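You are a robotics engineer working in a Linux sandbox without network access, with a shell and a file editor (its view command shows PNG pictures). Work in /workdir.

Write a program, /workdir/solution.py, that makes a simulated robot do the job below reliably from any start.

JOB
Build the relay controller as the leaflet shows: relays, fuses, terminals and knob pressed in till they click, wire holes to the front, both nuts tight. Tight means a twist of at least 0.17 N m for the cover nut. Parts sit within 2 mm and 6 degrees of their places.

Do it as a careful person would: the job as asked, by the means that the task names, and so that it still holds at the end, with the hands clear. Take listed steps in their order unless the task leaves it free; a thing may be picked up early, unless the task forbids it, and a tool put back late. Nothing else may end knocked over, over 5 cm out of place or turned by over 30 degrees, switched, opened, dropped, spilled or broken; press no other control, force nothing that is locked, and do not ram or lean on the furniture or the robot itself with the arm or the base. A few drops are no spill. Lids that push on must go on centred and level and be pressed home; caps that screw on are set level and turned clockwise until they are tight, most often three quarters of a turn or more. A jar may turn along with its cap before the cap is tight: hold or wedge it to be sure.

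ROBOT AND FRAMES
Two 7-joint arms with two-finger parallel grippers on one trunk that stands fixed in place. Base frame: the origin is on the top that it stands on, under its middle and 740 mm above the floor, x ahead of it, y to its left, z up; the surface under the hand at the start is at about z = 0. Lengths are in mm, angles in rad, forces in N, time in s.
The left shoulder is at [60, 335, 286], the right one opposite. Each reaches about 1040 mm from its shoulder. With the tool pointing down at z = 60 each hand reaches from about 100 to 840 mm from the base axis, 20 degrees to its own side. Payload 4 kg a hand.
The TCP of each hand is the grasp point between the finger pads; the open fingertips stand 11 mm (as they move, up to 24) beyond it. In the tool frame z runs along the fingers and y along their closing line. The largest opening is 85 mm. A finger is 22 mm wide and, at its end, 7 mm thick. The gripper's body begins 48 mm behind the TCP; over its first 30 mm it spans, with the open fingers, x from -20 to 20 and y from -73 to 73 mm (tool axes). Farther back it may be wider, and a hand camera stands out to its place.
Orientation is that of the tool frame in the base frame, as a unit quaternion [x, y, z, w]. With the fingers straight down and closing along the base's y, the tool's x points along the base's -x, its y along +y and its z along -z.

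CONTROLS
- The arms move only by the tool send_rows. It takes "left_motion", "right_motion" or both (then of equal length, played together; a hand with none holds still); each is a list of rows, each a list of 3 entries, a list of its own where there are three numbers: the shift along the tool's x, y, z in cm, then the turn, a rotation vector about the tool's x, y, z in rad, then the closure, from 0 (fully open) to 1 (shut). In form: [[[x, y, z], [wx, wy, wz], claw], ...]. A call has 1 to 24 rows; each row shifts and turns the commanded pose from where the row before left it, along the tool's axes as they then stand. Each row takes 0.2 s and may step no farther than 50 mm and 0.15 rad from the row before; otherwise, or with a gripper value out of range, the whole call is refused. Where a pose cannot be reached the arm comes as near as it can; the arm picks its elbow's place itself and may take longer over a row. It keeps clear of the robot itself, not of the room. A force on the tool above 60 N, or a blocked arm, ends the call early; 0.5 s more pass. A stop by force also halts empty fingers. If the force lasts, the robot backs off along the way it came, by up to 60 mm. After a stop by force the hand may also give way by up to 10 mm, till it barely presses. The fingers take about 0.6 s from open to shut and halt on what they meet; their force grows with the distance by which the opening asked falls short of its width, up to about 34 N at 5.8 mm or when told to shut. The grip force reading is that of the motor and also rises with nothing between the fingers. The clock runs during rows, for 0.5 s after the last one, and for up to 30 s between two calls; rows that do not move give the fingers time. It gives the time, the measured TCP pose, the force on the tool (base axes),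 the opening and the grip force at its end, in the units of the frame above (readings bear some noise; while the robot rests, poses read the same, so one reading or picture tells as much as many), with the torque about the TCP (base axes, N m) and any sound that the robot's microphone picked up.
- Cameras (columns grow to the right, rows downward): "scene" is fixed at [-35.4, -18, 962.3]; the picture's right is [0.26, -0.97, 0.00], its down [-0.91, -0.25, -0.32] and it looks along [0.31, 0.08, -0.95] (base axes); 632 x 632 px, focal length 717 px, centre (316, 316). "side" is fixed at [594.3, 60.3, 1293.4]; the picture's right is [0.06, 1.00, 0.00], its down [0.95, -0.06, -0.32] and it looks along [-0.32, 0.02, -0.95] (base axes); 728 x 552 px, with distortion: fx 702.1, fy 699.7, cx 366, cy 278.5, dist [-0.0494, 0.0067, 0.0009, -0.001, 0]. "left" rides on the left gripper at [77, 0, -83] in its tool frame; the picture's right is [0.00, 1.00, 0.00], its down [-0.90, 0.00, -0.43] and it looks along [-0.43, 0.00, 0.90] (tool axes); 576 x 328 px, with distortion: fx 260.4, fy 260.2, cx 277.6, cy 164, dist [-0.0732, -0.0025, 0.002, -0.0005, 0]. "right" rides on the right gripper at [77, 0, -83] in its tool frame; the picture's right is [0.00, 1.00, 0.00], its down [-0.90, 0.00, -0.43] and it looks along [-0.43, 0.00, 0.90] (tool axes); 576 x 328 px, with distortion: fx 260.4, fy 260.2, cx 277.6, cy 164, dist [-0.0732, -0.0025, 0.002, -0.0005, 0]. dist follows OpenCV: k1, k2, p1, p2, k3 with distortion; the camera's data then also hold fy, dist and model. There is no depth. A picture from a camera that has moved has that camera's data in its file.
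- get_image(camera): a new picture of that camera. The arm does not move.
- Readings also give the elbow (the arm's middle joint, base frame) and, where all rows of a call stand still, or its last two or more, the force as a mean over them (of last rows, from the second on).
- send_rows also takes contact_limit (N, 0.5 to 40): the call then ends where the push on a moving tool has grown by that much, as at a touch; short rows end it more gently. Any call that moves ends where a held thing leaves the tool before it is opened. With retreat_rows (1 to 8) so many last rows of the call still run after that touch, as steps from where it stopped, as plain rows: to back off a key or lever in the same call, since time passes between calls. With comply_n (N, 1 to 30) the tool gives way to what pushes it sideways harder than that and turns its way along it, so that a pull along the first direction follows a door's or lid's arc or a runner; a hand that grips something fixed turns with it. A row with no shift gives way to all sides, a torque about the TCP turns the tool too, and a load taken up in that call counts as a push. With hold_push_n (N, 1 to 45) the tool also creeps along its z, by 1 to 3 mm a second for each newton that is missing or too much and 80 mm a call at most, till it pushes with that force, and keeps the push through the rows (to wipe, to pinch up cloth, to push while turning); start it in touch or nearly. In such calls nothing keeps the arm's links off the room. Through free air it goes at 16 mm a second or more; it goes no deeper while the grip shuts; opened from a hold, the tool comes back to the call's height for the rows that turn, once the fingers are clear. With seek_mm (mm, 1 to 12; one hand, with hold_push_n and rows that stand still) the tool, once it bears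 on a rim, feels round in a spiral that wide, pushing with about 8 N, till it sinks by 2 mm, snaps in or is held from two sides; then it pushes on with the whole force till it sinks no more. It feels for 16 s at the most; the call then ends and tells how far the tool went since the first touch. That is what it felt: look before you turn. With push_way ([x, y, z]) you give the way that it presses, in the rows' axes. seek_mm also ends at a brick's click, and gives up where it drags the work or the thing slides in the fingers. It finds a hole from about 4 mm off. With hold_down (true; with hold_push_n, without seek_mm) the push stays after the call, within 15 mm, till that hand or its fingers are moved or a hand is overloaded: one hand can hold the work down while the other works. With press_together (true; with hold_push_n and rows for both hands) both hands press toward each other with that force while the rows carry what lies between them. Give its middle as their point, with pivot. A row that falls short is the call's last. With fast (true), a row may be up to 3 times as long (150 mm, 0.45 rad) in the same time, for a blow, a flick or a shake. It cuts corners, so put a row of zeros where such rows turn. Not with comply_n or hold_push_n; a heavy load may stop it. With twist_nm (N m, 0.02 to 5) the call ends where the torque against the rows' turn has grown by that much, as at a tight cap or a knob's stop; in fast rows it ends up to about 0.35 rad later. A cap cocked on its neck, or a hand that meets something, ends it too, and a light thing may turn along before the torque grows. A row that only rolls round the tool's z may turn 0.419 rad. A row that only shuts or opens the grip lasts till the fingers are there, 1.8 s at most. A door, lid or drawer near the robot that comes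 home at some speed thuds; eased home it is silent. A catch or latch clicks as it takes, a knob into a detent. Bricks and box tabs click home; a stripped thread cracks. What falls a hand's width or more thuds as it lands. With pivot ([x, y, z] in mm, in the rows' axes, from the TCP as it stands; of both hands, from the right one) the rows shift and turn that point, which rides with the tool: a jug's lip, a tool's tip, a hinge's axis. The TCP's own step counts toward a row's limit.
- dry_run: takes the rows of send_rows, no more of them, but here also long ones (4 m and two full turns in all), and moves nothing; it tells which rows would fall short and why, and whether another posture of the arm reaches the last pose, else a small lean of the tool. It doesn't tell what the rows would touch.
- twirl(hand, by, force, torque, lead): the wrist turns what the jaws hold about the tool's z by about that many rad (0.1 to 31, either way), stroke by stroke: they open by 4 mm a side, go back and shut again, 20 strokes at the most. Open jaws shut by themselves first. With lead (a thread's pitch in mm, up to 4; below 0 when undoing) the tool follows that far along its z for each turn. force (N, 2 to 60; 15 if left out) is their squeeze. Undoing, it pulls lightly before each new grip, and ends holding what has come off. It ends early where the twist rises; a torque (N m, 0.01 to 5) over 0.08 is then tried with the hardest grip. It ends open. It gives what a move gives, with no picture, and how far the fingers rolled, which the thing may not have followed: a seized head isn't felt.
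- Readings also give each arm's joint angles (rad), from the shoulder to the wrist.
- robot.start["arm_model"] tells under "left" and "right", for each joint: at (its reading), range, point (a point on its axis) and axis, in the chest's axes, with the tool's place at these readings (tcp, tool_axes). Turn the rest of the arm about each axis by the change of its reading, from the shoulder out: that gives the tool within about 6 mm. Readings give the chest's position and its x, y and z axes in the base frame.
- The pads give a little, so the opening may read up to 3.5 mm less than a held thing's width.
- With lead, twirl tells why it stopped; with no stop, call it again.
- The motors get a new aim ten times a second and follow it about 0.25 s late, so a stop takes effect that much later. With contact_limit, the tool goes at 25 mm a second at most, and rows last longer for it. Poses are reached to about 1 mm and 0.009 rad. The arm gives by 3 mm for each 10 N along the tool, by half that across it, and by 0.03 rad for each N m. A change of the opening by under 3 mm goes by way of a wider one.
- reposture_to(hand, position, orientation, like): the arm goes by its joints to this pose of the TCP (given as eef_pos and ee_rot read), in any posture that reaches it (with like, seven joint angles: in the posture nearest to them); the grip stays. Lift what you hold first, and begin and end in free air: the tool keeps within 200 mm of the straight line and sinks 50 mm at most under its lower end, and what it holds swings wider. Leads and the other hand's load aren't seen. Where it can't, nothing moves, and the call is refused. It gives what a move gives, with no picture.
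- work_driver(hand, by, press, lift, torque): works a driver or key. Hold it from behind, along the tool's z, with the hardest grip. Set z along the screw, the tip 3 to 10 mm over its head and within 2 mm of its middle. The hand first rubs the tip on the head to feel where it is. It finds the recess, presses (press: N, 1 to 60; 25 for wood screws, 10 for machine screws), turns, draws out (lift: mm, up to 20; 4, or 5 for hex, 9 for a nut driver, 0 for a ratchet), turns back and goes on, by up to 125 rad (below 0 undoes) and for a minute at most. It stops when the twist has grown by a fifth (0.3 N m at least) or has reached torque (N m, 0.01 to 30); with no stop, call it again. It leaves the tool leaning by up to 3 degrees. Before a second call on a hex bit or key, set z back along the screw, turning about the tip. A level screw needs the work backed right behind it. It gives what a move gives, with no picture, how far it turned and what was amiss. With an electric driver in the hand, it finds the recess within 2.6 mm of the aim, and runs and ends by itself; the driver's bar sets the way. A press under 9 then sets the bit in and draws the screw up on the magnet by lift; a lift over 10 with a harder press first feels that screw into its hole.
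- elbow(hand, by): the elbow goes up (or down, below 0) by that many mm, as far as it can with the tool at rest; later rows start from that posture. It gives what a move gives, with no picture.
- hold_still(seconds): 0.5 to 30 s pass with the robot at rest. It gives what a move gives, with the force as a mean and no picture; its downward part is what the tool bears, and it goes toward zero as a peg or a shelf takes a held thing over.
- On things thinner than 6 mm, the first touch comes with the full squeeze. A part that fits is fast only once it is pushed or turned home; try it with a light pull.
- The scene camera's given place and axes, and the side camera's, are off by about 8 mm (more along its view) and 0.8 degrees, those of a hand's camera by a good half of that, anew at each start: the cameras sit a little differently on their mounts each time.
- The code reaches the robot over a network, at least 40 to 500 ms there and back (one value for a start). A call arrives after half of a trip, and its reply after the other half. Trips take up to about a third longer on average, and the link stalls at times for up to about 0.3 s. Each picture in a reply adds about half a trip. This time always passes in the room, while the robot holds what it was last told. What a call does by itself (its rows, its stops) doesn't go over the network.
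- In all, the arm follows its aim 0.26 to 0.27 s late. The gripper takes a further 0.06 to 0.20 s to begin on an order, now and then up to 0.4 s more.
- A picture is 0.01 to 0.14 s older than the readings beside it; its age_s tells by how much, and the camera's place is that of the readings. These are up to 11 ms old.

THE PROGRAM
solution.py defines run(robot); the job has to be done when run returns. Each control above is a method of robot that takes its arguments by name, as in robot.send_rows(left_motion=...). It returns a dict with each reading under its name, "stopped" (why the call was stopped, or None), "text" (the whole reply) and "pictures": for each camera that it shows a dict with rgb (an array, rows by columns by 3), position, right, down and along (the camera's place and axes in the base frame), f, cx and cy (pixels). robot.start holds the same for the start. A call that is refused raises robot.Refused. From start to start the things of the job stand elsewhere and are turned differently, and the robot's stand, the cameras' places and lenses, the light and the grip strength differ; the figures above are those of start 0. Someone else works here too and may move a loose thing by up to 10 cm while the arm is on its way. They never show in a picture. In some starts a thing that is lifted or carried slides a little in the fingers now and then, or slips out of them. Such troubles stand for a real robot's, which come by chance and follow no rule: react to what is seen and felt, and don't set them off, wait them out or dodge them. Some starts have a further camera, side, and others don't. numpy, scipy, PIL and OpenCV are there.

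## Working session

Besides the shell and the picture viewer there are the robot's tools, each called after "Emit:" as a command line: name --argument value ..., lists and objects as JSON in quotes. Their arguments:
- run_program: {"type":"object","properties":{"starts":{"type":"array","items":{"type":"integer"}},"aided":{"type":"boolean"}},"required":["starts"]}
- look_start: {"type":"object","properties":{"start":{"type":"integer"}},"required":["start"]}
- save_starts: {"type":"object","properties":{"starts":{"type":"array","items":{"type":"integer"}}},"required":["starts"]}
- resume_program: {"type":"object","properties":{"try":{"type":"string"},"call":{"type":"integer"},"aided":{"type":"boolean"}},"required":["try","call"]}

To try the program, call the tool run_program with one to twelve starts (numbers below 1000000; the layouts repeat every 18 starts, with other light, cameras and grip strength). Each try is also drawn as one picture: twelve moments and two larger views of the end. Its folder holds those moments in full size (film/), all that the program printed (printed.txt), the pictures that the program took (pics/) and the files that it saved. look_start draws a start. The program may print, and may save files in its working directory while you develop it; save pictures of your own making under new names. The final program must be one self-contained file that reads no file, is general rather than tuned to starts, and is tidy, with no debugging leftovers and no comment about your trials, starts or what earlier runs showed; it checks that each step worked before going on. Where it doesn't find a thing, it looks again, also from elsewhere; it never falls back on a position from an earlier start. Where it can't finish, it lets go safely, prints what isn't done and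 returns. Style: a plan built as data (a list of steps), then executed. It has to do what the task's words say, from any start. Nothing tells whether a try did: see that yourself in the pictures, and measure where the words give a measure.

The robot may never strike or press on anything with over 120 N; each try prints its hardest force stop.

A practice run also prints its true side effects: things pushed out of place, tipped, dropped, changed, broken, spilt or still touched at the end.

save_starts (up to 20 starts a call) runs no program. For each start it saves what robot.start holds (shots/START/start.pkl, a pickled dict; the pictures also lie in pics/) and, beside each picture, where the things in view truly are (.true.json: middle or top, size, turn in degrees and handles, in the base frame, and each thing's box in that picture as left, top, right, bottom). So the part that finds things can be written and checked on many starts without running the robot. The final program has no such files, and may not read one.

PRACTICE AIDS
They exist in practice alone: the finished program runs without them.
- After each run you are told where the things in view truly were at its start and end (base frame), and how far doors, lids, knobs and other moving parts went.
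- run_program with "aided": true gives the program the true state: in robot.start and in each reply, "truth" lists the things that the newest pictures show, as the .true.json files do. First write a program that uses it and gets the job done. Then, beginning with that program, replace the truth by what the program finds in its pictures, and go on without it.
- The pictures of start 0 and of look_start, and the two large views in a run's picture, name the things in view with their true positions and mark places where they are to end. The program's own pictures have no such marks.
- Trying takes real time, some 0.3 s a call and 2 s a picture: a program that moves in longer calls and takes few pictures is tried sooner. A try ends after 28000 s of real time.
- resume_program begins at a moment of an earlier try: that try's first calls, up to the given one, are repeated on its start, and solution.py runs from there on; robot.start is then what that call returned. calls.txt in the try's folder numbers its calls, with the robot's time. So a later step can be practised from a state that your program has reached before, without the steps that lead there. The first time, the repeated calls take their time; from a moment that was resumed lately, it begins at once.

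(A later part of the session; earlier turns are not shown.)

Emit:
run_program --starts '[18,19,20,21,22,23,24,25,26]'

```text
start 18: the program ran to its end; ended at 15 s after 14 calls; force stops 0; side effects: none; picture: runs/006_start18/film.png
truly, at the start (base frame, mm): spacer middle [473.0, 72.0, 6.0], turned -90.0 degrees; spacer middle [228.0, -83.0, 14.0], turned 159.0 degrees; spacer middle [449.0, -120.0, 14.0], turned 155.0 degrees; spacer middle [171.0, 89.0, 6.0], turned -34.0 degrees; controller board middle [218.0, 265.0, 43.0], turned 60.0 degrees; controller cover middle [396.0, 285.0, 37.0], turned -90.0 degrees; plug-in relay middle [410.0, -85.0, 26.0], turned -90.0 degrees; plug-in relay middle [410.0, -145.0, 26.0], turned -90.0 degrees; plug-in relay middle [410.0, -205.0, 26.0], turned -90.0 degrees; green terminal middle [290.0, -85.0, 25.0], turned -90.0 degrees; green terminal middle [290.0, -145.0, 25.0], turned -90.0 degrees; supply terminal middle [290.0, -205.0, 25.0], turned -90.0 degrees; red fuse middle [350.0, -85.0, 24.0], turned -90.0 degrees; blue fuse middle [350.0, -145.0, 24.0], turned -90.0 degrees; cover nut middle [222.0, 128.0, 15.0], turned -169.0 degrees; cover nut middle [240.0, 36.0, 15.0], turned -90.0 degrees
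truly, at the end (base frame, mm): spacer middle [473.0, 72.0, 6.0], turned -90.0 degrees; spacer middle [228.0, -83.0, 14.0], turned 159.0 degrees; spacer middle [449.0, -120.0, 14.0], turned 155.0 degrees; spacer middle [171.0, 89.0, 6.0], turned -34.0 degrees; controller board middle [218.0, 265.0, 43.0], turned 60.0 degrees; controller cover middle [396.0, 285.0, 37.0], turned -90.0 degrees; plug-in relay middle [410.0, -85.0, 26.0], turned -90.0 degrees; plug-in relay middle [410.0, -145.0, 26.0], turned -90.0 degrees; plug-in relay middle [410.0, -205.0, 26.0], turned -90.0 degrees; green terminal middle [290.0, -85.0, 25.0], turned -90.0 degrees; green terminal middle [290.0, -145.0, 25.0], turned -90.0 degrees; supply terminal middle [290.0, -205.0, 25.0], turned -90.0 degrees; red fuse middle [350.0, -85.0, 24.0], turned -90.0 degrees; blue fuse middle [350.0, -145.0, 24.0], turned -90.0 degrees; cover nut middle [222.0, 128.0, 15.0], turned -169.0 degrees; cover nut middle [240.0, 36.0, 15.0], turned -90.0 degrees
r go [ 430. -300.  330.] -> [430.8, -299.7, 330.3] [-0.002, 0.977, 0.003, -0.214] F [0.1, 0.4, -0.2] w 85.4 0.1 None t 1.5 [] ["right joints allow a turn about the tool's z of"]
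l go [513.955 280.    291.995] -> [513.7, 279.4, 291.4] [0.002, 0.975, -0.002, -0.221] F [-0.8, -0.8, 0.6] w 85.2 0.0 None t 2.9 [] ["left joints allow a turn about the tool's z of"]
  look 0 survey [480.7 281.1 399.3] [-0.003 -0.004 -1.   ] [-0.     1.    -0.004]
l go [293.955 280.    291.995] -> [294.2, 278.8, 292.4] [0.001, 0.976, 0.003, -0.216] F [0.9, -0.2, 0.2] w 85.2 0.0 None t 4.7 [] ["left joints allow a turn about the tool's z of"]
  look 1 survey [259.8 279.6 400.5] [ 0.007  0.005 -1.   ] [0.002 1.    0.005]
r go [ 513.955 -240.     291.995] -> [513.7, -241.3, 290.5] [0.001, 0.975, -0.006, -0.224] F [0.0, 0.9, -0.3] w 85.4 0.0 None t 6.0 [] ["right joints allow a turn about the tool's z of"]
  look 2 survey [ 480.9 -241.1  398.8] [-0.006 -0.011 -1.   ] [-0.001  1.    -0.011]
r go [ 293.955 -240.     291.995] -> [293.2, -237.9, 291.3] [0.003, 0.976, 0.001, -0.216] F [-1.0, -0.1, -0.2] w 85.4 0.0 None t 7.8 [] ["right joints allow a turn about the tool's z of"]
  look 3 survey [ 258.8 -239.5  398.6] [ 0.008  0.002 -1.   ] [0.004 1.    0.002]
l go [330. 380. 330.] -> [328.9, 380.7, 330.2] [-0.003, 0.975, -0.004, -0.22] F [0.0, 0.6, 0.6] w 85.2 0.1 None t 9.1 [] ["left joints allow a turn about the tool's z of"]
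r go [293.955  20.    291.995] -> [293.0, 18.9, 293.2] [-0.001, 0.976, 0.004, -0.22] F [0.1, 0.0, -0.2] w 85.4 0.1 None t 11.7 [] ["right joints allow a turn about the tool's z of"]
  look 4 survey [259.   16.9 400.5] [ 0.002  0.007 -1.   ] [-0.001  1.     0.007]
r go [483.955  20.    291.995] -> [476.0, 21.0, 292.5] [-0.002, 0.975, 0.0, -0.221] F [0.4, -0.1, 0.2] w 85.4 0.2 None t 14.9 ['right hand out of reach, approached as far as the arm can: row 4 (row 4: joint 6 at its end (1 is at the shoulder); short by 8.0 mm and 0.0 rad)'] ['right hand out of reach, approached as far as the arm can', "right joints allow a turn about the tool's z of"]
  look 5 survey [442.8  19.5 400.5] [-0.002  0.001 -1.   ] [-0.004  1.     0.001]

start 19: the program ran to its end; ended at 19 s after 14 calls; force stops 0; side effects: none; picture: runs/006_start19/film.png
truly, at the start (base frame, mm): spacer middle [171.0, -41.0, 6.0], turned 8.0 degrees; spacer middle [447.0, -241.0, 14.0], turned -7.0 degrees; spacer middle [454.0, -128.0, 14.0], turned -17.0 degrees; spacer middle [174.0, 156.0, 6.0], turned 103.0 degrees; controller board middle [221.0, 287.0, 43.0], turned 96.0 degrees; controller cover middle [407.0, 317.0, 37.0], turned -92.0 degrees; plug-in relay middle [410.0, -85.0, 26.0], turned -90.0 degrees; plug-in relay middle [410.0, -145.0, 26.0], turned -90.0 degrees; plug-in relay middle [410.0, -205.0, 26.0], turned -90.0 degrees; green terminal middle [290.0, -85.0, 25.0], turned -90.0 degrees; green terminal middle [290.0, -145.0, 25.0], turned -90.0 degrees; supply terminal middle [290.0, -205.0, 25.0], turned -90.0 degrees; red fuse middle [350.0, -85.0, 24.0], turned -90.0 degrees; blue fuse middle [350.0, -145.0, 24.0], turned -90.0 degrees; cover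 nut middle [240.0, 104.0, 15.0], turned -90.0 degrees; cover nut middle [240.0, 36.0, 15.0], turned -90.0 degrees
truly, at the end (base frame, mm): spacer middle [171.0, -41.0, 6.0], turned 8.0 degrees; spacer middle [447.0, -241.0, 14.0], turned -7.0 degrees; spacer middle [454.0, -128.0, 14.0], turned -17.0 degrees; spacer middle [174.0, 156.0, 6.0], turned 103.0 degrees; controller board middle [221.0, 287.0, 43.0], turned 96.0 degrees; controller cover middle [407.0, 317.0, 37.0], turned -92.0 degrees; plug-in relay middle [410.0, -85.0, 26.0], turned -90.0 degrees; plug-in relay middle [410.0, -145.0, 26.0], turned -90.0 degrees; plug-in relay middle [410.0, -205.0, 26.0], turned -90.0 degrees; green terminal middle [290.0, -85.0, 25.0], turned -90.0 degrees; green terminal middle [290.0, -145.0, 25.0], turned -90.0 degrees; supply terminal middle [290.0, -205.0, 25.0], turned -90.0 degrees; red fuse middle [350.0, -85.0, 24.0], turned -90.0 degrees; blue fuse middle [350.0, -145.0, 24.0], turned -90.0 degrees; cover nut middle [240.0, 104.0, 15.0], turned -90.0 degrees; cover nut middle [240.0, 36.0, 15.0], turned -90.0 degrees
r go [ 430. -300.  330.] -> [429.1, -298.8, 330.5] [-0.001, 0.976, 0.001, -0.216] F [0.1, 0.5, -0.3] w 85.2 0.0 None t 1.6 [] ["right joints allow a turn about the tool's z of"]
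l go [513.955 280.    291.995] -> [513.7, 279.6, 292.6] [0.0, 0.976, -0.001, -0.219] F [0.3, -0.4, -0.5] w 85.4 0.0 None t 3.1 [] ["left joints allow a turn about the tool's z of"]
  look 0 survey [480.6 279.5 399.8] [ 0.003  0.001 -1.   ] [0.    1.    0.001]
l go [293.955 280.    291.995] -> [292.5, 278.5, 292.8] [0.0, 0.976, 0.0, -0.218] F [-0.4, -0.5, 0.1] w 85.4 0.0 None t 5.3 [] ["left joints allow a turn about the tool's z of"]
  look 1 survey [259.6 278.7 400.8] [ 0.004  0.001 -1.   ] [-0.     1.     0.001]
r go [ 513.955 -240.     291.995] -> [513.2, -242.2, 292.5] [0.0, 0.976, -0.003, -0.22] F [0.3, 0.5, 0.7] w 85.2 0.1 None t 7.8 [] ["right joints allow a turn about the tool's z of"]
  look 2 survey [ 476.2 -241.3  400.1] [ 0.002 -0.005 -1.   ] [-0.     1.    -0.005]
r go [ 293.955 -240.     291.995] -> [294.5, -235.7, 290.5] [0.003, 0.975, 0.001, -0.221] F [-0.6, 0.3, -0.6] w 85.2 0.0 None t 10.7 [] ["right joints allow a turn about the tool's z of"]
  look 3 survey [ 257.6 -235.6  398.3] [ 0.     0.004 -1.   ] [0.006 1.    0.004]
l go [330. 380. 330.] -> [329.6, 379.1, 329.9] [0.0, 0.976, -0.002, -0.218] F [0.0, -0.3, -0.8] w 85.4 0.0 None t 12.5 [] ["left joints allow a turn about the tool's z of"]
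r go [293.955  20.    291.995] -> [296.2, 15.3, 297.0] [-0.001, 0.976, 0.001, -0.218] F [-1.0, 0.0, 0.4] w 85.2 0.1 None t 15.2 [] ["right joints allow a turn about the tool's z of"]
  look 4 survey [258.3  15.2 404.6] [ 0.005  0.003 -1.   ] [-0.003  1.     0.003]
r go [483.955  20.    291.995] -> [481.7, 22.2, 288.0] [-0.001, 0.975, 0.004, -0.221] F [-0.5, -1.2, 0.0] w 85.2 0.1 None t 18.9 [] ["right joints allow a turn about the tool's z of"]
  look 5 survey [444.5  21.7 395.6] [ 0.001  0.009 -1.   ] [0.    1.    0.009]

start 20: the program ran to its end; ended at 16 s after 14 calls; force stops 0; side effects: none; picture: runs/006_start20/film.png
truly, at the start (base frame, mm): spacer middle [410.0, -25.0, 14.0], turned 78.0 degrees; spacer middle [179.0, -167.0, 6.0], turned 143.0 degrees; spacer middle [471.0, -342.0, 6.0], turned 89.0 degrees; spacer middle [283.0, 82.0, 14.0], turned -28.0 degrees; controller board middle [204.0, 240.0, 41.0], turned -175.0 degrees; controller cover middle [396.0, 185.0, 37.0], turned -90.0 degrees; plug-in relay middle [410.0, -185.0, 26.0], turned -90.0 degrees; plug-in relay middle [410.0, -245.0, 26.0], turned -90.0 degrees; plug-in relay middle [410.0, -305.0, 26.0], turned -90.0 degrees; green terminal middle [290.0, -185.0, 25.0], turned -90.0 degrees; green terminal middle [290.0, -245.0, 25.0], turned -90.0 degrees; supply terminal middle [290.0, -305.0, 25.0], turned -90.0 degrees; red fuse middle [350.0, -185.0, 24.0], turned -90.0 degrees; blue fuse middle [350.0, -245.0, 24.0], turned -90.0 degrees; cover nut middle [229.0, 83.0, 15.0], turned 44.0 degrees; cover nut middle [240.0, -64.0, 15.0], turned -90.0 degrees
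truly, at the end (base frame, mm): spacer middle [410.0, -25.0, 14.0], turned 78.0 degrees; spacer middle [179.0, -167.0, 6.0], turned 143.0 degrees; spacer middle [471.0, -342.0, 6.0], turned 89.0 degrees; spacer middle [283.0, 82.0, 14.0], turned -28.0 degrees; controller board middle [204.0, 240.0, 41.0], turned -175.0 degrees; controller cover middle [396.0, 185.0, 37.0], turned -90.0 degrees; plug-in relay middle [410.0, -185.0, 26.0], turned -90.0 degrees; plug-in relay middle [410.0, -245.0, 26.0], turned -90.0 degrees; plug-in relay middle [410.0, -305.0, 26.0], turned -90.0 degrees; green terminal middle [290.0, -185.0, 25.0], turned -90.0 degrees; green terminal middle [290.0, -245.0, 25.0], turned -90.0 degrees; supply terminal middle [290.0, -305.0, 25.0], turned -90.0 degrees; red fuse middle [350.0, -185.0, 24.0], turned -90.0 degrees; blue fuse middle [350.0, -245.0, 24.0], turned -90.0 degrees; cover nut middle [229.0, 83.0, 15.0], turned 44.0 degrees; cover nut middle [240.0, -64.0, 15.0], turned -90.0 degrees
r go [ 430. -300.  330.] -> [429.8, -300.2, 328.6] [-0.002, 0.976, 0.001, -0.216] F [0.0, 0.0, 0.0] w 85.3 0.1 None t 1.5 [] ["right joints allow a turn about the tool's z of"]
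l go [513.955 280.    291.995] -> [514.7, 273.8, 293.0] [0.001, 0.976, -0.003, -0.219] F [0.0, 0.0, -0.2] w 85.4 0.0 None t 3.2 [] ["left joints allow a turn about the tool's z of"]
  look 0 survey [480.4 273.6 400.6] [ 0.002 -0.003 -1.   ] [ 0.001  1.    -0.003]
l go [293.955 280.    291.995] -> [292.5, 284.2, 287.7] [-0.003, 0.975, 0.003, -0.221] F [-0.2, -0.7, 0.6] w 85.4 0.1 None t 5.9 [] ["left joints allow a turn about the tool's z of"]
  look 1 survey [259.5 282.5 395.9] [-0.001  0.008 -1.   ] [-0.005  1.     0.008]
r go [ 513.955 -240.     291.995] -> [513.9, -238.0, 293.7] [0.004, 0.975, 0.0, -0.223] F [0.2, 0.3, 0.7] w 85.3 0.1 None t 7.4 [] ["right joints allow a turn about the tool's z of"]
  look 2 survey [ 479.8 -236.2  401.6] [-0.003 -0.002 -1.   ] [ 0.005  1.    -0.002]
r go [ 293.955 -240.     291.995] -> [294.6, -241.3, 290.5] [-0.002, 0.977, -0.001, -0.215] F [-0.3, -0.3, -0.2] w 85.3 0.0 None t 9.4 [] ["right joints allow a turn about the tool's z of"]
  look 3 survey [ 260.2 -240.5  398.2] [ 0.008 -0.001 -1.   ] [-0.004  1.    -0.001]
l go [330. 380. 330.] -> [330.2, 379.7, 331.7] [0.003, 0.976, -0.001, -0.216] F [-0.4, 1.4, -0.8] w 85.4 0.1 None t 11.0 [] ["left joints allow a turn about the tool's z of"]
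r go [293.955  20.    291.995] -> [292.9, 17.4, 292.2] [-0.001, 0.975, 0.0, -0.222] F [-0.1, 0.3, 0.5] w 85.3 0.1 None t 13.7 [] ["right joints allow a turn about the tool's z of"]
  look 4 survey [259.   18.  400.1] [-0.002  0.001 -1.   ] [-0.004  1.     0.001]
r go [483.955  20.    291.995] -> [478.6, 17.0, 291.5] [0.002, 0.975, 0.0, -0.221] F [0.7, -0.5, 0.5] w 85.3 0.1 None t 16.0 ['right hand out of reach, approached as far as the arm can: row 4 (row 4: joint 6 at its end (1 is at the shoulder); short by 7.0 mm and 0.0 rad)'] ['right hand out of reach, approached as far as the arm can', "right joints allow a turn about the tool's z of"]
  look 5 survey [444.6  18.3 399.2] [-0.001 -0.002 -1.   ] [ 0.005  1.    -0.002]

start 21: the program ran to its end; ended at 17 s after 14 calls; force stops 0; side effects: none; picture: runs/006_start21/film.png
truly, at the start (base frame, mm): spacer middle [479.0, 100.0, 6.0], turned 61.0 degrees; spacer middle [208.0, -97.0, 6.0], turned 101.0 degrees; spacer middle [162.0, 240.0, 6.0], turned -68.0 degrees; spacer middle [227.0, -69.0, 14.0], turned -176.0 degrees; controller board middle [231.0, 372.0, 41.0], turned -144.0 degrees; controller cover middle [410.0, 355.0, 37.0], turned -114.0 degrees; plug-in relay middle [410.0, -85.0, 26.0], turned -90.0 degrees; plug-in relay middle [410.0, -145.0, 26.0], turned -90.0 degrees; plug-in relay middle [410.0, -205.0, 26.0], turned -90.0 degrees; green terminal middle [290.0, -85.0, 25.0], turned -90.0 degrees; green terminal middle [290.0, -145.0, 25.0], turned -90.0 degrees; supply terminal middle [290.0, -205.0, 25.0], turned -90.0 degrees; red fuse middle [350.0, -85.0, 24.0], turned -90.0 degrees; blue fuse middle [350.0, -145.0, 24.0], turned -90.0 degrees; cover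 nut middle [240.0, 104.0, 15.0], turned -90.0 degrees; cover nut middle [240.0, 36.0, 15.0], turned -90.0 degrees
truly, at the end (base frame, mm): spacer middle [479.0, 100.0, 6.0], turned 61.0 degrees; spacer middle [208.0, -97.0, 6.0], turned 101.0 degrees; spacer middle [162.0, 240.0, 6.0], turned -68.0 degrees; spacer middle [227.0, -69.0, 14.0], turned -176.0 degrees; controller board middle [231.0, 372.0, 41.0], turned -144.0 degrees; controller cover middle [410.0, 355.0, 37.0], turned -114.0 degrees; plug-in relay middle [410.0, -85.0, 26.0], turned -90.0 degrees; plug-in relay middle [410.0, -145.0, 26.0], turned -90.0 degrees; plug-in relay middle [410.0, -205.0, 26.0], turned -90.0 degrees; green terminal middle [290.0, -85.0, 25.0], turned -90.0 degrees; green terminal middle [290.0, -145.0, 25.0], turned -90.0 degrees; supply terminal middle [290.0, -205.0, 25.0], turned -90.0 degrees; red fuse middle [350.0, -85.0, 24.0], turned -90.0 degrees; blue fuse middle [350.0, -145.0, 24.0], turned -90.0 degrees; cover nut middle [240.0, 104.0, 15.0], turned -90.0 degrees; cover nut middle [240.0, 36.0, 15.0], turned -90.0 degrees
r go [ 430. -300.  330.] -> [428.6, -301.1, 327.9] [-0.001, 0.976, 0.001, -0.216] F [0.7, 0.7, 0.7] w 84.9 0.0 None t 1.6 [] ["right joints allow a turn about the tool's z of"]
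l go [513.955 280.    291.995] -> [513.7, 281.2, 289.5] [0.001, 0.975, -0.001, -0.222] F [-0.2, 0.0, -0.4] w 84.9 0.1 None t 3.5 [] ["left joints allow a turn about the tool's z of"]
  look 0 survey [479.7 282.3 397.3] [-0.001  0.002 -1.   ] [0.002 1.    0.002]
l go [293.955 280.    291.995] -> [291.9, 279.7, 293.7] [0.0, 0.976, 0.002, -0.219] F [0.4, -0.6, 1.0] w 84.9 0.1 None t 5.6 [] ["left joints allow a turn about the tool's z of"]
  look 1 survey [258.5 280.  401.5] [ 0.002  0.004 -1.   ] [0.002 1.    0.004]
r go [ 513.955 -240.     291.995] -> [515.2, -239.9, 292.5] [0.0, 0.975, -0.002, -0.222] F [1.0, 0.0, 0.8] w 84.9 0.2 None t 7.2 [] ["right joints allow a turn about the tool's z of"]
  look 2 survey [ 481.2 -240.3  399.7] [ 0.001 -0.003 -1.   ] [-0.001  1.    -0.003]
r go [ 293.955 -240.     291.995] -> [295.6, -239.6, 292.7] [0.0, 0.976, -0.002, -0.217] F [0.2, 0.1, 0.0] w 84.9 0.1 None t 9.2 [] ["right joints allow a turn about the tool's z of"]
  look 3 survey [ 261.6 -240.3  400.6] [ 0.005 -0.003 -1.   ] [ 0.     1.    -0.003]
l go [330. 380. 330.] -> [332.1, 379.5, 332.3] [-0.002, 0.977, -0.002, -0.215] F [0.1, -0.6, 0.5] w 84.9 0.0 None t 11.0 [] ["left joints allow a turn about the tool's z of"]
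r go [293.955  20.    291.995] -> [295.4, 20.7, 295.8] [0.0, 0.976, 0.003, -0.22] F [-0.2, 0.0, -0.7] w 84.9 0.0 None t 13.6 [] ["right joints allow a turn about the tool's z of"]
  look 4 survey [261.2  19.8 403. ] [ 0.002  0.005 -1.   ] [0.001 1.    0.005]
r go [483.955  20.    291.995] -> [481.6, 19.3, 290.5] [0.001, 0.976, 0.0, -0.219] F [1.0, 0.2, -0.7] w 84.9 0.0 None t 16.6 [] ["right joints allow a turn about the tool's z of"]
  look 5 survey [447.2  18.2 398.3] [ 0.005  0.002 -1.   ] [0.002 1.    0.002]

start 22: the program ran to its end; ended at 15 s after 14 calls; force stops 0; side effects: none; picture: runs/006_start22/film.png
truly, at the start (base frame, mm): spacer middle [406.0, 182.0, 14.0], turned -132.0 degrees; spacer middle [601.0, -182.0, 6.0], turned 31.0 degrees; spacer middle [156.0, 131.0, 6.0], turned -145.0 degrees; spacer middle [451.0, -129.0, 14.0], turned -61.0 degrees; controller board middle [236.0, 338.0, 45.0], turned -77.0 degrees; controller cover middle [401.0, 378.0, 37.0], turned 124.0 degrees; plug-in relay middle [410.0, -85.0, 26.0], turned -90.0 degrees; plug-in relay middle [410.0, -145.0, 26.0], turned -90.0 degrees; plug-in relay middle [410.0, -205.0, 26.0], turned -90.0 degrees; green terminal middle [290.0, -85.0, 25.0], turned -90.0 degrees; green terminal middle [235.0, -141.0, 15.0], turned 95.0 degrees; supply terminal middle [290.0, -205.0, 25.0], turned -90.0 degrees; red fuse middle [350.0, -85.0, 24.0], turned -90.0 degrees; blue fuse middle [350.0, -145.0, 24.0], turned -90.0 degrees; cover nut middle [233.0, 171.0, 15.0], turned 58.0 degrees; cover nut middle [240.0, 36.0, 15.0], turned -90.0 degrees
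truly, at the end (base frame, mm): spacer middle [406.0, 182.0, 14.0], turned -132.0 degrees; spacer middle [601.0, -182.0, 6.0], turned 31.0 degrees; spacer middle [156.0, 131.0, 6.0], turned -145.0 degrees; spacer middle [451.0, -129.0, 14.0], turned -61.0 degrees; controller board middle [236.0, 338.0, 45.0], turned -77.0 degrees; controller cover middle [401.0, 378.0, 37.0], turned 124.0 degrees; plug-in relay middle [410.0, -85.0, 26.0], turned -90.0 degrees; plug-in relay middle [410.0, -145.0, 26.0], turned -90.0 degrees; plug-in relay middle [410.0, -205.0, 26.0], turned -90.0 degrees; green terminal middle [290.0, -85.0, 25.0], turned -90.0 degrees; green terminal middle [235.0, -141.0, 15.0], turned 95.0 degrees; supply terminal middle [290.0, -205.0, 25.0], turned -90.0 degrees; red fuse middle [350.0, -85.0, 24.0], turned -90.0 degrees; blue fuse middle [350.0, -145.0, 24.0], turned -90.0 degrees; cover nut middle [233.0, 171.0, 15.0], turned 58.0 degrees; cover nut middle [240.0, 36.0, 15.0], turned -90.0 degrees
r go [ 430. -300.  330.] -> [430.1, -299.9, 329.5] [0.0, 0.977, 0.003, -0.215] F [0.4, -1.3, -0.2] w 85.1 0.0 None t 1.6 [] ["right joints allow a turn about the tool's z of"]
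l go [513.955 280.    291.995] -> [513.3, 278.3, 292.5] [0.002, 0.976, 0.0, -0.22] F [0.4, 0.5, 0.1] w 85.0 0.1 None t 3.0 [] ["left joints allow a turn about the tool's z of"]
  look 0 survey [480.  278.8 399.9] [-0.     0.001 -1.   ] [0.004 1.    0.001]
l go [293.955 280.    291.995] -> [294.3, 280.9, 292.7] [-0.002, 0.976, 0.002, -0.218] F [-1.1, 0.6, 0.5] w 85.0 0.1 None t 4.8 [] ["left joints allow a turn about the tool's z of"]
  look 1 survey [260.8 280.1 400.6] [ 0.002  0.004 -1.   ] [-0.003  1.     0.004]
r go [ 513.955 -240.     291.995] -> [513.1, -239.7, 291.2] [0.002, 0.975, -0.002, -0.222] F [-1.0, -0.6, 0.7] w 85.1 0.0 None t 6.2 [] ["right joints allow a turn about the tool's z of"]
  look 2 survey [ 478.9 -238.8  399.4] [-0.002 -0.003 -1.   ] [ 0.004  1.    -0.003]
r go [ 293.955 -240.     291.995] -> [293.6, -240.9, 290.6] [0.0, 0.976, -0.002, -0.22] F [0.5, -0.2, -0.1] w 85.1 0.1 None t 8.0 [] ["right joints allow a turn about the tool's z of"]
  look 3 survey [ 258.8 -239.8  398.3] [-0.    -0.003 -1.   ] [-0.     1.    -0.003]
l go [330. 380. 330.] -> [329.8, 381.3, 328.7] [-0.003, 0.976, -0.005, -0.219] F [0.9, -0.2, 0.0] w 85.0 0.0 None t 9.4 [] ["left joints allow a turn about the tool's z of"]
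r go [293.955  20.    291.995] -> [294.6, 18.5, 294.8] [-0.001, 0.976, 0.001, -0.219] F [0.4, 0.4, 0.0] w 85.1 0.1 None t 12.0 [] ["right joints allow a turn about the tool's z of"]
  look 4 survey [259.9  18.9 402.5] [ 0.002  0.003 -1.   ] [0.001 1.    0.003]
r go [483.955  20.    291.995] -> [484.2, 19.4, 294.3] [0.001, 0.976, 0.007, -0.215] F [-0.4, -0.1, 0.1] w 85.1 0.1 None t 14.7 [] ["right joints allow a turn about the tool's z of"]
  look 5 survey [448.7  18.9 402.1] [ 0.009  0.014 -1.   ] [0.006 1.    0.015]

start 23: the program ran to its end; ended at 16 s after 14 calls; force stops 0; side effects: none; picture: runs/006_start23/film.png
truly, at the start (base frame, mm): spacer middle [204.0, -21.0, 6.0], turned -22.0 degrees; spacer middle [280.0, 216.0, 14.0], turned -109.0 degrees; spacer middle [240.0, -57.0, 14.0], turned 84.0 degrees; spacer middle [160.0, -103.0, 6.0], turned -73.0 degrees; controller board middle [204.0, 361.0, 39.0], turned -89.0 degrees; controller cover middle [424.0, 282.0, 37.0], turned -84.0 degrees; plug-in relay middle [410.0, -85.0, 26.0], turned -90.0 degrees; plug-in relay middle [410.0, -145.0, 26.0], turned -90.0 degrees; plug-in relay middle [410.0, -205.0, 26.0], turned -90.0 degrees; green terminal middle [290.0, -85.0, 25.0], turned -90.0 degrees; green terminal middle [290.0, -145.0, 25.0], turned -90.0 degrees; supply terminal middle [290.0, -205.0, 25.0], turned -90.0 degrees; red fuse middle [350.0, -85.0, 24.0], turned -90.0 degrees; blue fuse middle [353.0, -135.0, 19.0], turned 13.0 degrees; cover nut middle [240.0, 104.0, 15.0], turned -90.0 degrees; cover nut middle [240.0, 36.0, 15.0], turned -90.0 degrees
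truly, at the end (base frame, mm): spacer middle [204.0, -21.0, 6.0], turned -22.0 degrees; spacer middle [280.0, 216.0, 14.0], turned -109.0 degrees; spacer middle [240.0, -57.0, 14.0], turned 84.0 degrees; spacer middle [160.0, -103.0, 6.0], turned -73.0 degrees; controller board middle [204.0, 361.0, 39.0], turned -89.0 degrees; controller cover middle [424.0, 282.0, 37.0], turned -84.0 degrees; plug-in relay middle [410.0, -85.0, 26.0], turned -90.0 degrees; plug-in relay middle [410.0, -145.0, 26.0], turned -90.0 degrees; plug-in relay middle [410.0, -205.0, 26.0], turned -90.0 degrees; green terminal middle [290.0, -85.0, 25.0], turned -90.0 degrees; green terminal middle [290.0, -145.0, 25.0], turned -90.0 degrees; supply terminal middle [290.0, -205.0, 25.0], turned -90.0 degrees; red fuse middle [350.0, -85.0, 24.0], turned -90.0 degrees; blue fuse middle [353.0, -135.0, 19.0], turned 13.0 degrees; cover nut middle [240.0, 104.0, 15.0], turned -90.0 degrees; cover nut middle [240.0, 36.0, 15.0], turned -90.0 degrees
r go [ 430. -300.  330.] -> [430.3, -299.5, 329.5] [0.001, 0.977, 0.001, -0.215] F [0.4, 0.7, 0.5] w 85.1 0.1 None t 1.6 [] ["right joints allow a turn about the tool's z of"]
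l go [513.955 280.    291.995] -> [513.9, 281.1, 291.9] [-0.001, 0.975, -0.003, -0.221] F [0.1, -0.1, 0.1] w 85.4 0.0 None t 3.5 [] ["left joints allow a turn about the tool's z of"]
  look 0 survey [479.9 280.9 399.5] [-0.001 -0.003 -1.   ] [-0.003  1.    -0.003]
l go [293.955 280.    291.995] -> [292.7, 281.5, 292.3] [-0.001, 0.976, 0.0, -0.218] F [0.3, 0.1, -0.3] w 85.4 0.0 None t 5.5 [] ["left joints allow a turn about the tool's z of"]
  look 1 survey [258.7 280.7 400.3] [ 0.004  0.002 -1.   ] [-0.002  1.     0.001]
r go [ 513.955 -240.     291.995] -> [512.1, -240.9, 292.8] [-0.002, 0.975, -0.003, -0.223] F [-0.1, -0.1, 0.4] w 85.1 0.0 None t 6.9 [] ["right joints allow a turn about the tool's z of"]
  look 2 survey [ 479.  -239.8  400.8] [-0.004 -0.004 -1.   ] [-0.006  1.    -0.004]
r go [ 293.955 -240.     291.995] -> [292.9, -237.3, 290.7] [0.0, 0.976, 0.0, -0.218] F [-0.8, 0.1, 0.7] w 85.1 0.0 None t 8.7 [] ["right joints allow a turn about the tool's z of"]
  look 3 survey [ 260.  -236.6  398.6] [ 0.003  0.003 -1.   ] [0.002 1.    0.003]
l go [330. 380. 330.] -> [332.9, 379.2, 331.1] [0.001, 0.976, 0.0, -0.216] F [0.5, 0.9, 1.0] w 85.4 0.0 None t 10.4 [] ["left joints allow a turn about the tool's z of"]
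r go [293.955  20.    291.995] -> [296.7, 19.3, 294.5] [0.0, 0.975, 0.0, -0.221] F [0.3, -0.5, 0.4] w 85.1 0.0 None t 12.4 [] ["right joints allow a turn about the tool's z of"]
  look 4 survey [263.5  19.7 402.4] [ 0.001  0.003 -1.   ] [0.001 1.    0.003]
r go [483.955  20.    291.995] -> [482.6, 18.0, 292.4] [0.001, 0.976, 0.002, -0.217] F [1.3, 0.5, -0.9] w 85.1 0.0 None t 15.8 [] ["right joints allow a turn about the tool's z of"]
  look 5 survey [448.6  18.5 399.6] [ 0.007  0.004 -1.   ] [0.003 1.    0.004]

start 24: the program ran to its end; ended at 21 s after 14 calls; force stops 0; side effects: none; picture: runs/006_start24/film.png
truly, at the start (base frame, mm): spacer middle [310.0, 199.0, 14.0], turned 150.0 degrees; spacer middle [155.0, -125.0, 6.0], turned -154.0 degrees; spacer middle [179.0, 81.0, 6.0], turned -109.0 degrees; spacer middle [269.0, -395.0, 6.0], turned 83.0 degrees; controller board middle [182.0, 196.0, 37.0], turned 125.0 degrees; controller cover middle [418.0, 225.0, 37.0], turned -85.0 degrees; plug-in relay middle [410.0, -185.0, 26.0], turned -90.0 degrees; plug-in relay middle [410.0, -245.0, 26.0], turned -90.0 degrees; plug-in relay middle [410.0, -305.0, 26.0], turned -90.0 degrees; green terminal middle [290.0, -185.0, 25.0], turned -90.0 degrees; green terminal middle [290.0, -245.0, 25.0], turned -90.0 degrees; supply terminal middle [290.0, -305.0, 25.0], turned -90.0 degrees; red fuse middle [350.0, -185.0, 24.0], turned -90.0 degrees; blue fuse middle [350.0, -245.0, 24.0], turned -90.0 degrees; cover nut middle [232.0, 73.0, 15.0], turned 15.0 degrees; cover nut middle [224.0, -83.0, 15.0], turned 118.0 degrees
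truly, at the end (base frame, mm): spacer middle [310.0, 199.0, 14.0], turned 150.0 degrees; spacer middle [155.0, -125.0, 6.0], turned -154.0 degrees; spacer middle [179.0, 81.0, 6.0], turned -109.0 degrees; spacer middle [269.0, -395.0, 6.0], turned 83.0 degrees; controller board middle [182.0, 196.0, 37.0], turned 125.0 degrees; controller cover middle [418.0, 225.0, 37.0], turned -85.0 degrees; plug-in relay middle [410.0, -185.0, 26.0], turned -90.0 degrees; plug-in relay middle [410.0, -245.0, 26.0], turned -90.0 degrees; plug-in relay middle [410.0, -305.0, 26.0], turned -90.0 degrees; green terminal middle [290.0, -185.0, 25.0], turned -90.0 degrees; green terminal middle [290.0, -245.0, 25.0], turned -90.0 degrees; supply terminal middle [290.0, -305.0, 25.0], turned -90.0 degrees; red fuse middle [350.0, -185.0, 24.0], turned -90.0 degrees; blue fuse middle [350.0, -245.0, 24.0], turned -90.0 degrees; cover nut middle [232.0, 73.0, 15.0], turned 15.0 degrees; cover nut middle [224.0, -83.0, 15.0], turned 118.0 degrees
r go [ 430. -300.  330.] -> [430.3, -299.7, 329.1] [-0.001, 0.977, 0.001, -0.215] F [0.7, -0.2, -0.8] w 85.0 0.0 None t 1.7 [] ["right joints allow a turn about the tool's z of"]
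l go [513.955 280.    291.995] -> [513.7, 278.1, 290.5] [0.001, 0.976, -0.001, -0.219] F [0.6, -0.1, 0.6] w 85.2 0.0 None t 4.7 [] ["left joints allow a turn about the tool's z of"]
  look 0 survey [479.7 278.1 398.8] [ 0.002 -0.002 -1.   ] [ 0.001  1.    -0.002]
l go [293.955 280.    291.995] -> [294.4, 280.8, 294.5] [0.001, 0.976, -0.001, -0.219] F [-0.4, 0.4, 1.1] w 85.2 0.0 None t 8.1 [] ["left joints allow a turn about the tool's z of"]
  look 1 survey [261.  281.1 402.5] [ 0.002 -0.003 -1.   ] [ 0.001  1.    -0.003]
r go [ 513.955 -240.     291.995] -> [513.5, -239.4, 291.5] [0.0, 0.975, -0.002, -0.223] F [-0.3, 0.8, 0.5] w 85.0 0.0 None t 10.4 [] ["right joints allow a turn about the tool's z of"]
  look 2 survey [ 478.9 -239.2  399.3] [-0.002 -0.005 -1.   ] [-0.001  1.    -0.005]
r go [ 293.955 -240.     291.995] -> [294.1, -239.7, 291.4] [0.003, 0.977, 0.0, -0.215] F [0.0, 0.0, 0.8] w 85.0 0.0 None t 13.1 [] ["right joints allow a turn about the tool's z of"]
  look 3 survey [ 258.9 -239.8  398.9] [ 0.007 -0.001 -1.   ] [ 0.007  1.    -0.001]
l go [330. 380. 330.] -> [330.4, 381.9, 330.7] [-0.001, 0.976, 0.001, -0.217] F [-0.4, 0.1, 0.4] w 85.2 0.1 None t 15.4 [] ["left joints allow a turn about the tool's z of"]
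r go [293.955  20.    291.995] -> [293.5, -31.7, 294.2] [-0.002, 0.975, 0.003, -0.222] F [-0.2, -0.5, 0.0] w 85.0 0.0 None t 17.8 ['right hand out of reach, approached as far as the arm can: row 5 (row 5: joint 1 at its end (1 is at the shoulder); short by 9.0 mm and 0.0 rad)'] ['right hand out of reach, approached as far as the arm can', "right joints allow a turn about the tool's z of"]
  look 4 survey [259.7 -32.9 402.1] [-0.005  0.006 -1.   ] [-0.001  1.     0.006]
r go [483.955  20.    291.995] -> [297.9, -31.5, 294.4] [0.003, 0.975, 0.005, -0.222] F [0.1, -0.3, 0.6] w 85.0 0.0 None t 19.6 ['right hand out of reach, approached as far as the arm can: row 1 (row 1: joint 1 at its end (1 is at the shoulder); short by 34.0 mm and 0.0 rad)'] ['right hand out of reach, approached as far as the arm can', "right joints allow a turn about the tool's z of"]
  look 5 survey [263.4 -31.9 402.3] [-0.003  0.006 -1.   ] [0.007 1.    0.006]

start 25: the program ran to its end; ended at 18 s after 14 calls; force stops 0; side effects: none; picture: runs/006_start25/film.png
truly, at the start (base frame, mm): spacer middle [463.0, -104.0, 14.0], turned 90.0 degrees; spacer middle [449.0, -149.0, 14.0], turned 167.0 degrees; spacer middle [221.0, 90.0, 14.0], turned 61.0 degrees; spacer middle [486.0, 7.0, 6.0], turned -9.0 degrees; controller board middle [249.0, 427.0, 45.0], turned -12.0 degrees; controller cover middle [396.0, 385.0, 37.0], turned -90.0 degrees; plug-in relay middle [410.0, 15.0, 26.0], turned -90.0 degrees; plug-in relay middle [410.0, -45.0, 26.0], turned -90.0 degrees; plug-in relay middle [410.0, -105.0, 26.0], turned -90.0 degrees; green terminal middle [290.0, 15.0, 25.0], turned -90.0 degrees; green terminal middle [290.0, -45.0, 25.0], turned -90.0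 degrees; supply terminal middle [290.0, -105.0, 25.0], turned -90.0 degrees; red fuse middle [350.0, 15.0, 24.0], turned -90.0 degrees; blue fuse middle [350.0, -45.0, 24.0], turned -90.0 degrees; cover nut middle [244.0, 137.0, 15.0], turned 1.0 degrees; cover nut middle [243.0, 43.0, 15.0], turned 66.0 degrees
truly, at the end (base frame, mm): spacer middle [463.0, -104.0, 14.0], turned 90.0 degrees; spacer middle [449.0, -149.0, 14.0], turned 167.0 degrees; spacer middle [221.0, 90.0, 14.0], turned 61.0 degrees; spacer middle [486.0, 7.0, 6.0], turned -9.0 degrees; controller board middle [249.0, 427.0, 45.0], turned -12.0 degrees; controller cover middle [396.0, 385.0, 37.0], turned -90.0 degrees; plug-in relay middle [410.0, 15.0, 26.0], turned -90.0 degrees; plug-in relay middle [410.0, -45.0, 26.0], turned -90.0 degrees; plug-in relay middle [410.0, -105.0, 26.0], turned -90.0 degrees; green terminal middle [290.0, 15.0, 25.0], turned -90.0 degrees; green terminal middle [290.0, -45.0, 25.0], turned -90.0 degrees; supply terminal middle [290.0, -105.0, 25.0], turned -90.0 degrees; red fuse middle [350.0, 15.0, 24.0], turned -90.0 degrees; blue fuse middle [350.0, -45.0, 24.0], turned -90.0 degrees; cover nut middle [244.0, 137.0, 15.0], turned 1.0 degrees; cover nut middle [243.0, 43.0, 15.0], turned 66.0 degrees
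r go [ 430. -300.  330.] -> [429.4, -301.4, 330.9] [-0.002, 0.977, 0.002, -0.215] F [0.2, 0.3, -0.3] w 85.1 0.0 None t 1.6 [] ["right joints allow a turn about the tool's z of"]
l go [513.955 280.    291.995] -> [513.4, 279.0, 292.5] [-0.001, 0.976, -0.002, -0.22] F [1.3, 1.4, 0.6] w 85.2 0.1 None t 3.2 [] ["left joints allow a turn about the tool's z of"]
  look 0 survey [480.  279.8 400.3] [ 0.004 -0.001 -1.   ] [-0.002  1.    -0.001]
l go [293.955 280.    291.995] -> [294.3, 281.4, 292.1] [-0.001, 0.976, 0.001, -0.217] F [-0.2, 0.5, 0.7] w 85.2 0.1 None t 5.4 [] ["left joints allow a turn about the tool's z of"]
  look 1 survey [260.8 281.3 400.2] [ 0.003  0.003 -1.   ] [0.    1.    0.003]
r go [ 513.955 -240.     291.995] -> [515.3, -240.3, 291.0] [0.004, 0.976, -0.002, -0.22] F [-0.1, -1.1, 0.2] w 85.1 0.0 None t 7.9 [] ["right joints allow a turn about the tool's z of"]
  look 2 survey [ 480.3 -240.2  398.3] [ 0.002 -0.004 -1.   ] [ 0.007  1.    -0.004]
r go [ 293.955 -240.     291.995] -> [292.3, -241.1, 291.3] [-0.002, 0.975, -0.002, -0.222] F [0.6, 0.6, 0.6] w 85.1 0.1 None t 10.3 [] ["right joints allow a turn about the tool's z of"]
  look 3 survey [ 257.7 -241.6  399.1] [-0.003 -0.002 -1.   ] [-0.004  1.    -0.002]
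l go [330. 380. 330.] -> [329.9, 380.5, 330.2] [-0.001, 0.975, -0.002, -0.22] F [-0.3, 0.2, -0.5] w 85.2 0.0 None t 12.1 [] ["left joints allow a turn about the tool's z of"]
r go [293.955  20.    291.995] -> [294.8, 21.5, 292.8] [-0.003, 0.975, -0.001, -0.221] F [0.0, 0.1, -0.1] w 85.1 0.1 None t 14.1 [] ["right joints allow a turn about the tool's z of"]
  look 4 survey [259.6  20.  400.8] [ 0.002  0.003 -1.   ] [-0.003  1.     0.003]
r go [483.955  20.    291.995] -> [483.5, 18.1, 293.2] [0.001, 0.976, 0.003, -0.218] F [0.2, -0.2, 0.5] w 85.1 0.1 None t 17.5 [] ["right joints allow a turn about the tool's z of"]
  look 5 survey [448.2  16.9 400.3] [ 0.006  0.006 -1.   ] [0.004 1.    0.006]

start 26: the program ran to its end; ended at 13 s after 14 calls; force stops 0; side effects: none; picture: runs/006_start26/film.png
truly, at the start (base frame, mm): spacer middle [308.0, 199.0, 14.0], turned 102.0 degrees; spacer middle [474.0, 147.0, 6.0], turned -26.0 degrees; spacer middle [201.0, -162.0, 6.0], turned -26.0 degrees; spacer middle [378.0, -404.0, 6.0], turned 145.0 degrees; controller board middle [187.0, 122.0, 37.0], turned -74.0 degrees; controller cover middle [396.0, 185.0, 37.0], turned -90.0 degrees; plug-in relay middle [410.0, -185.0, 26.0], turned -90.0 degrees; plug-in relay middle [410.0, -245.0, 26.0], turned -90.0 degrees; plug-in relay middle [410.0, -305.0, 26.0], turned -90.0 degrees; green terminal middle [290.0, -185.0, 25.0], turned -90.0 degrees; green terminal middle [290.0, -245.0, 25.0], turned -90.0 degrees; supply terminal middle [290.0, -305.0, 25.0], turned -90.0 degrees; red fuse middle [350.0, -185.0, 24.0], turned -90.0 degrees; blue fuse middle [350.0, -245.0, 24.0], turned -90.0 degrees; cover nut middle [240.0, 4.0, 15.0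], turned -90.0 degrees; cover nut middle [240.0, -64.0, 15.0], turned -90.0 degrees
truly, at the end (base frame, mm): spacer middle [308.0, 199.0, 14.0], turned 102.0 degrees; spacer middle [474.0, 147.0, 6.0], turned -26.0 degrees; spacer middle [201.0, -162.0, 6.0], turned -26.0 degrees; spacer middle [378.0, -404.0, 6.0], turned 145.0 degrees; controller board middle [187.0, 122.0, 37.0], turned -74.0 degrees; controller cover middle [396.0, 185.0, 37.0], turned -90.0 degrees; plug-in relay middle [410.0, -185.0, 26.0], turned -90.0 degrees; plug-in relay middle [410.0, -245.0, 26.0], turned -90.0 degrees; plug-in relay middle [410.0, -305.0, 26.0], turned -90.0 degrees; green terminal middle [290.0, -185.0, 25.0], turned -90.0 degrees; green terminal middle [290.0, -245.0, 25.0], turned -90.0 degrees; supply terminal middle [290.0, -305.0, 25.0], turned -90.0 degrees; red fuse middle [350.0, -185.0, 24.0], turned -90.0 degrees; blue fuse middle [350.0, -245.0, 24.0], turned -90.0 degrees; cover nut middle [240.0, 4.0, 15.0], turned -90.0 degrees; cover nut middle [240.0, -64.0, 15.0], turned -90.0 degrees
r go [ 430. -300.  330.] -> [431.5, -301.0, 330.6] [0.003, 0.977, -0.002, -0.214] F [-0.4, -0.1, -0.5] w 85.4 0.1 None t 1.5 [] ["right joints allow a turn about the tool's z of"]
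l go [513.955 280.    291.995] -> [513.2, 279.2, 291.9] [0.002, 0.976, -0.001, -0.217] F [-0.3, 0.9, 0.0] w 85.4 0.2 None t 3.6 [] ["left joints allow a turn about the tool's z of"]
  look 0 survey [479.1 279.6 399.7] [ 0.005  0.    -1.   ] [0.002 1.    0.   ]
l go [293.955 280.    291.995] -> [294.1, 280.4, 294.6] [-0.002, 0.975, 0.0, -0.222] F [1.0, -0.7, -0.5] w 85.4 0.1 None t 5.7 [] ["left joints allow a turn about the tool's z of"]
  look 1 survey [261.  280.9 402.8] [-0.003  0.001 -1.   ] [-0.004  1.     0.001]
r go [ 513.955 -240.     291.995] -> [512.3, -241.1, 292.0] [-0.003, 0.975, 0.002, -0.223] F [-0.2, 0.0, 0.5] w 85.4 0.1 None t 7.0 [] ["right joints allow a turn about the tool's z of"]
  look 2 survey [ 479.3 -243.4  399.9] [-0.005  0.009 -1.   ] [-0.006  1.     0.009]
r go [ 293.955 -240.     291.995] -> [296.6, -236.0, 291.5] [-0.002, 0.976, 0.0, -0.219] F [0.1, 0.4, 0.2] w 85.4 0.1 None t 9.0 [] ["right joints allow a turn about the tool's z of"]
  look 3 survey [ 262.6 -237.3  399.3] [ 0.002  0.002 -1.   ] [-0.005  1.     0.002]
l go [330. 380. 330.] -> [328.1, 382.8, 328.5] [0.0, 0.976, -0.001, -0.217] F [0.8, -0.6, 0.0] w 85.4 0.1 None t 10.6 [] ["left joints allow a turn about the tool's z of"]
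r go [293.955  20.    291.995] -> [293.7, -30.9, 285.3] [0.002, 0.976, 0.0, -0.219] F [0.7, 0.7, 0.0] w 85.4 0.0 None t 12.3 ['right hand out of reach, approached as far as the arm can: row 5 (row 5: joint 6, 7 at its end (1 is at the shoulder); short by 9.0 mm and 0.0 rad)'] ['right hand out of reach, approached as far as the arm can', "right joints allow a turn about the tool's z of"]
  look 4 survey [259.5 -32.  393.2] [ 0.002  0.001 -1.   ] [0.003 1.    0.001]
r go [483.955  20.    291.995] -> [303.0, -30.3, 284.8] [-0.003, 0.976, 0.004, -0.217] F [0.8, 0.9, 0.1] w 85.4 0.0 None t 13.3 ['right hand out of reach, approached as far as the arm can: row 1 (row 1: joint 6, 7 at its end (1 is at the shoulder); short by 31.0 mm and 0.0 rad)'] ['right hand out of reach, approached as far as the arm can', "right joints allow a turn about the tool's z of"]
  look 5 survey [268.6 -32.6 392.2] [ 0.005  0.011 -1.   ] [-0.005  1.     0.011]
```

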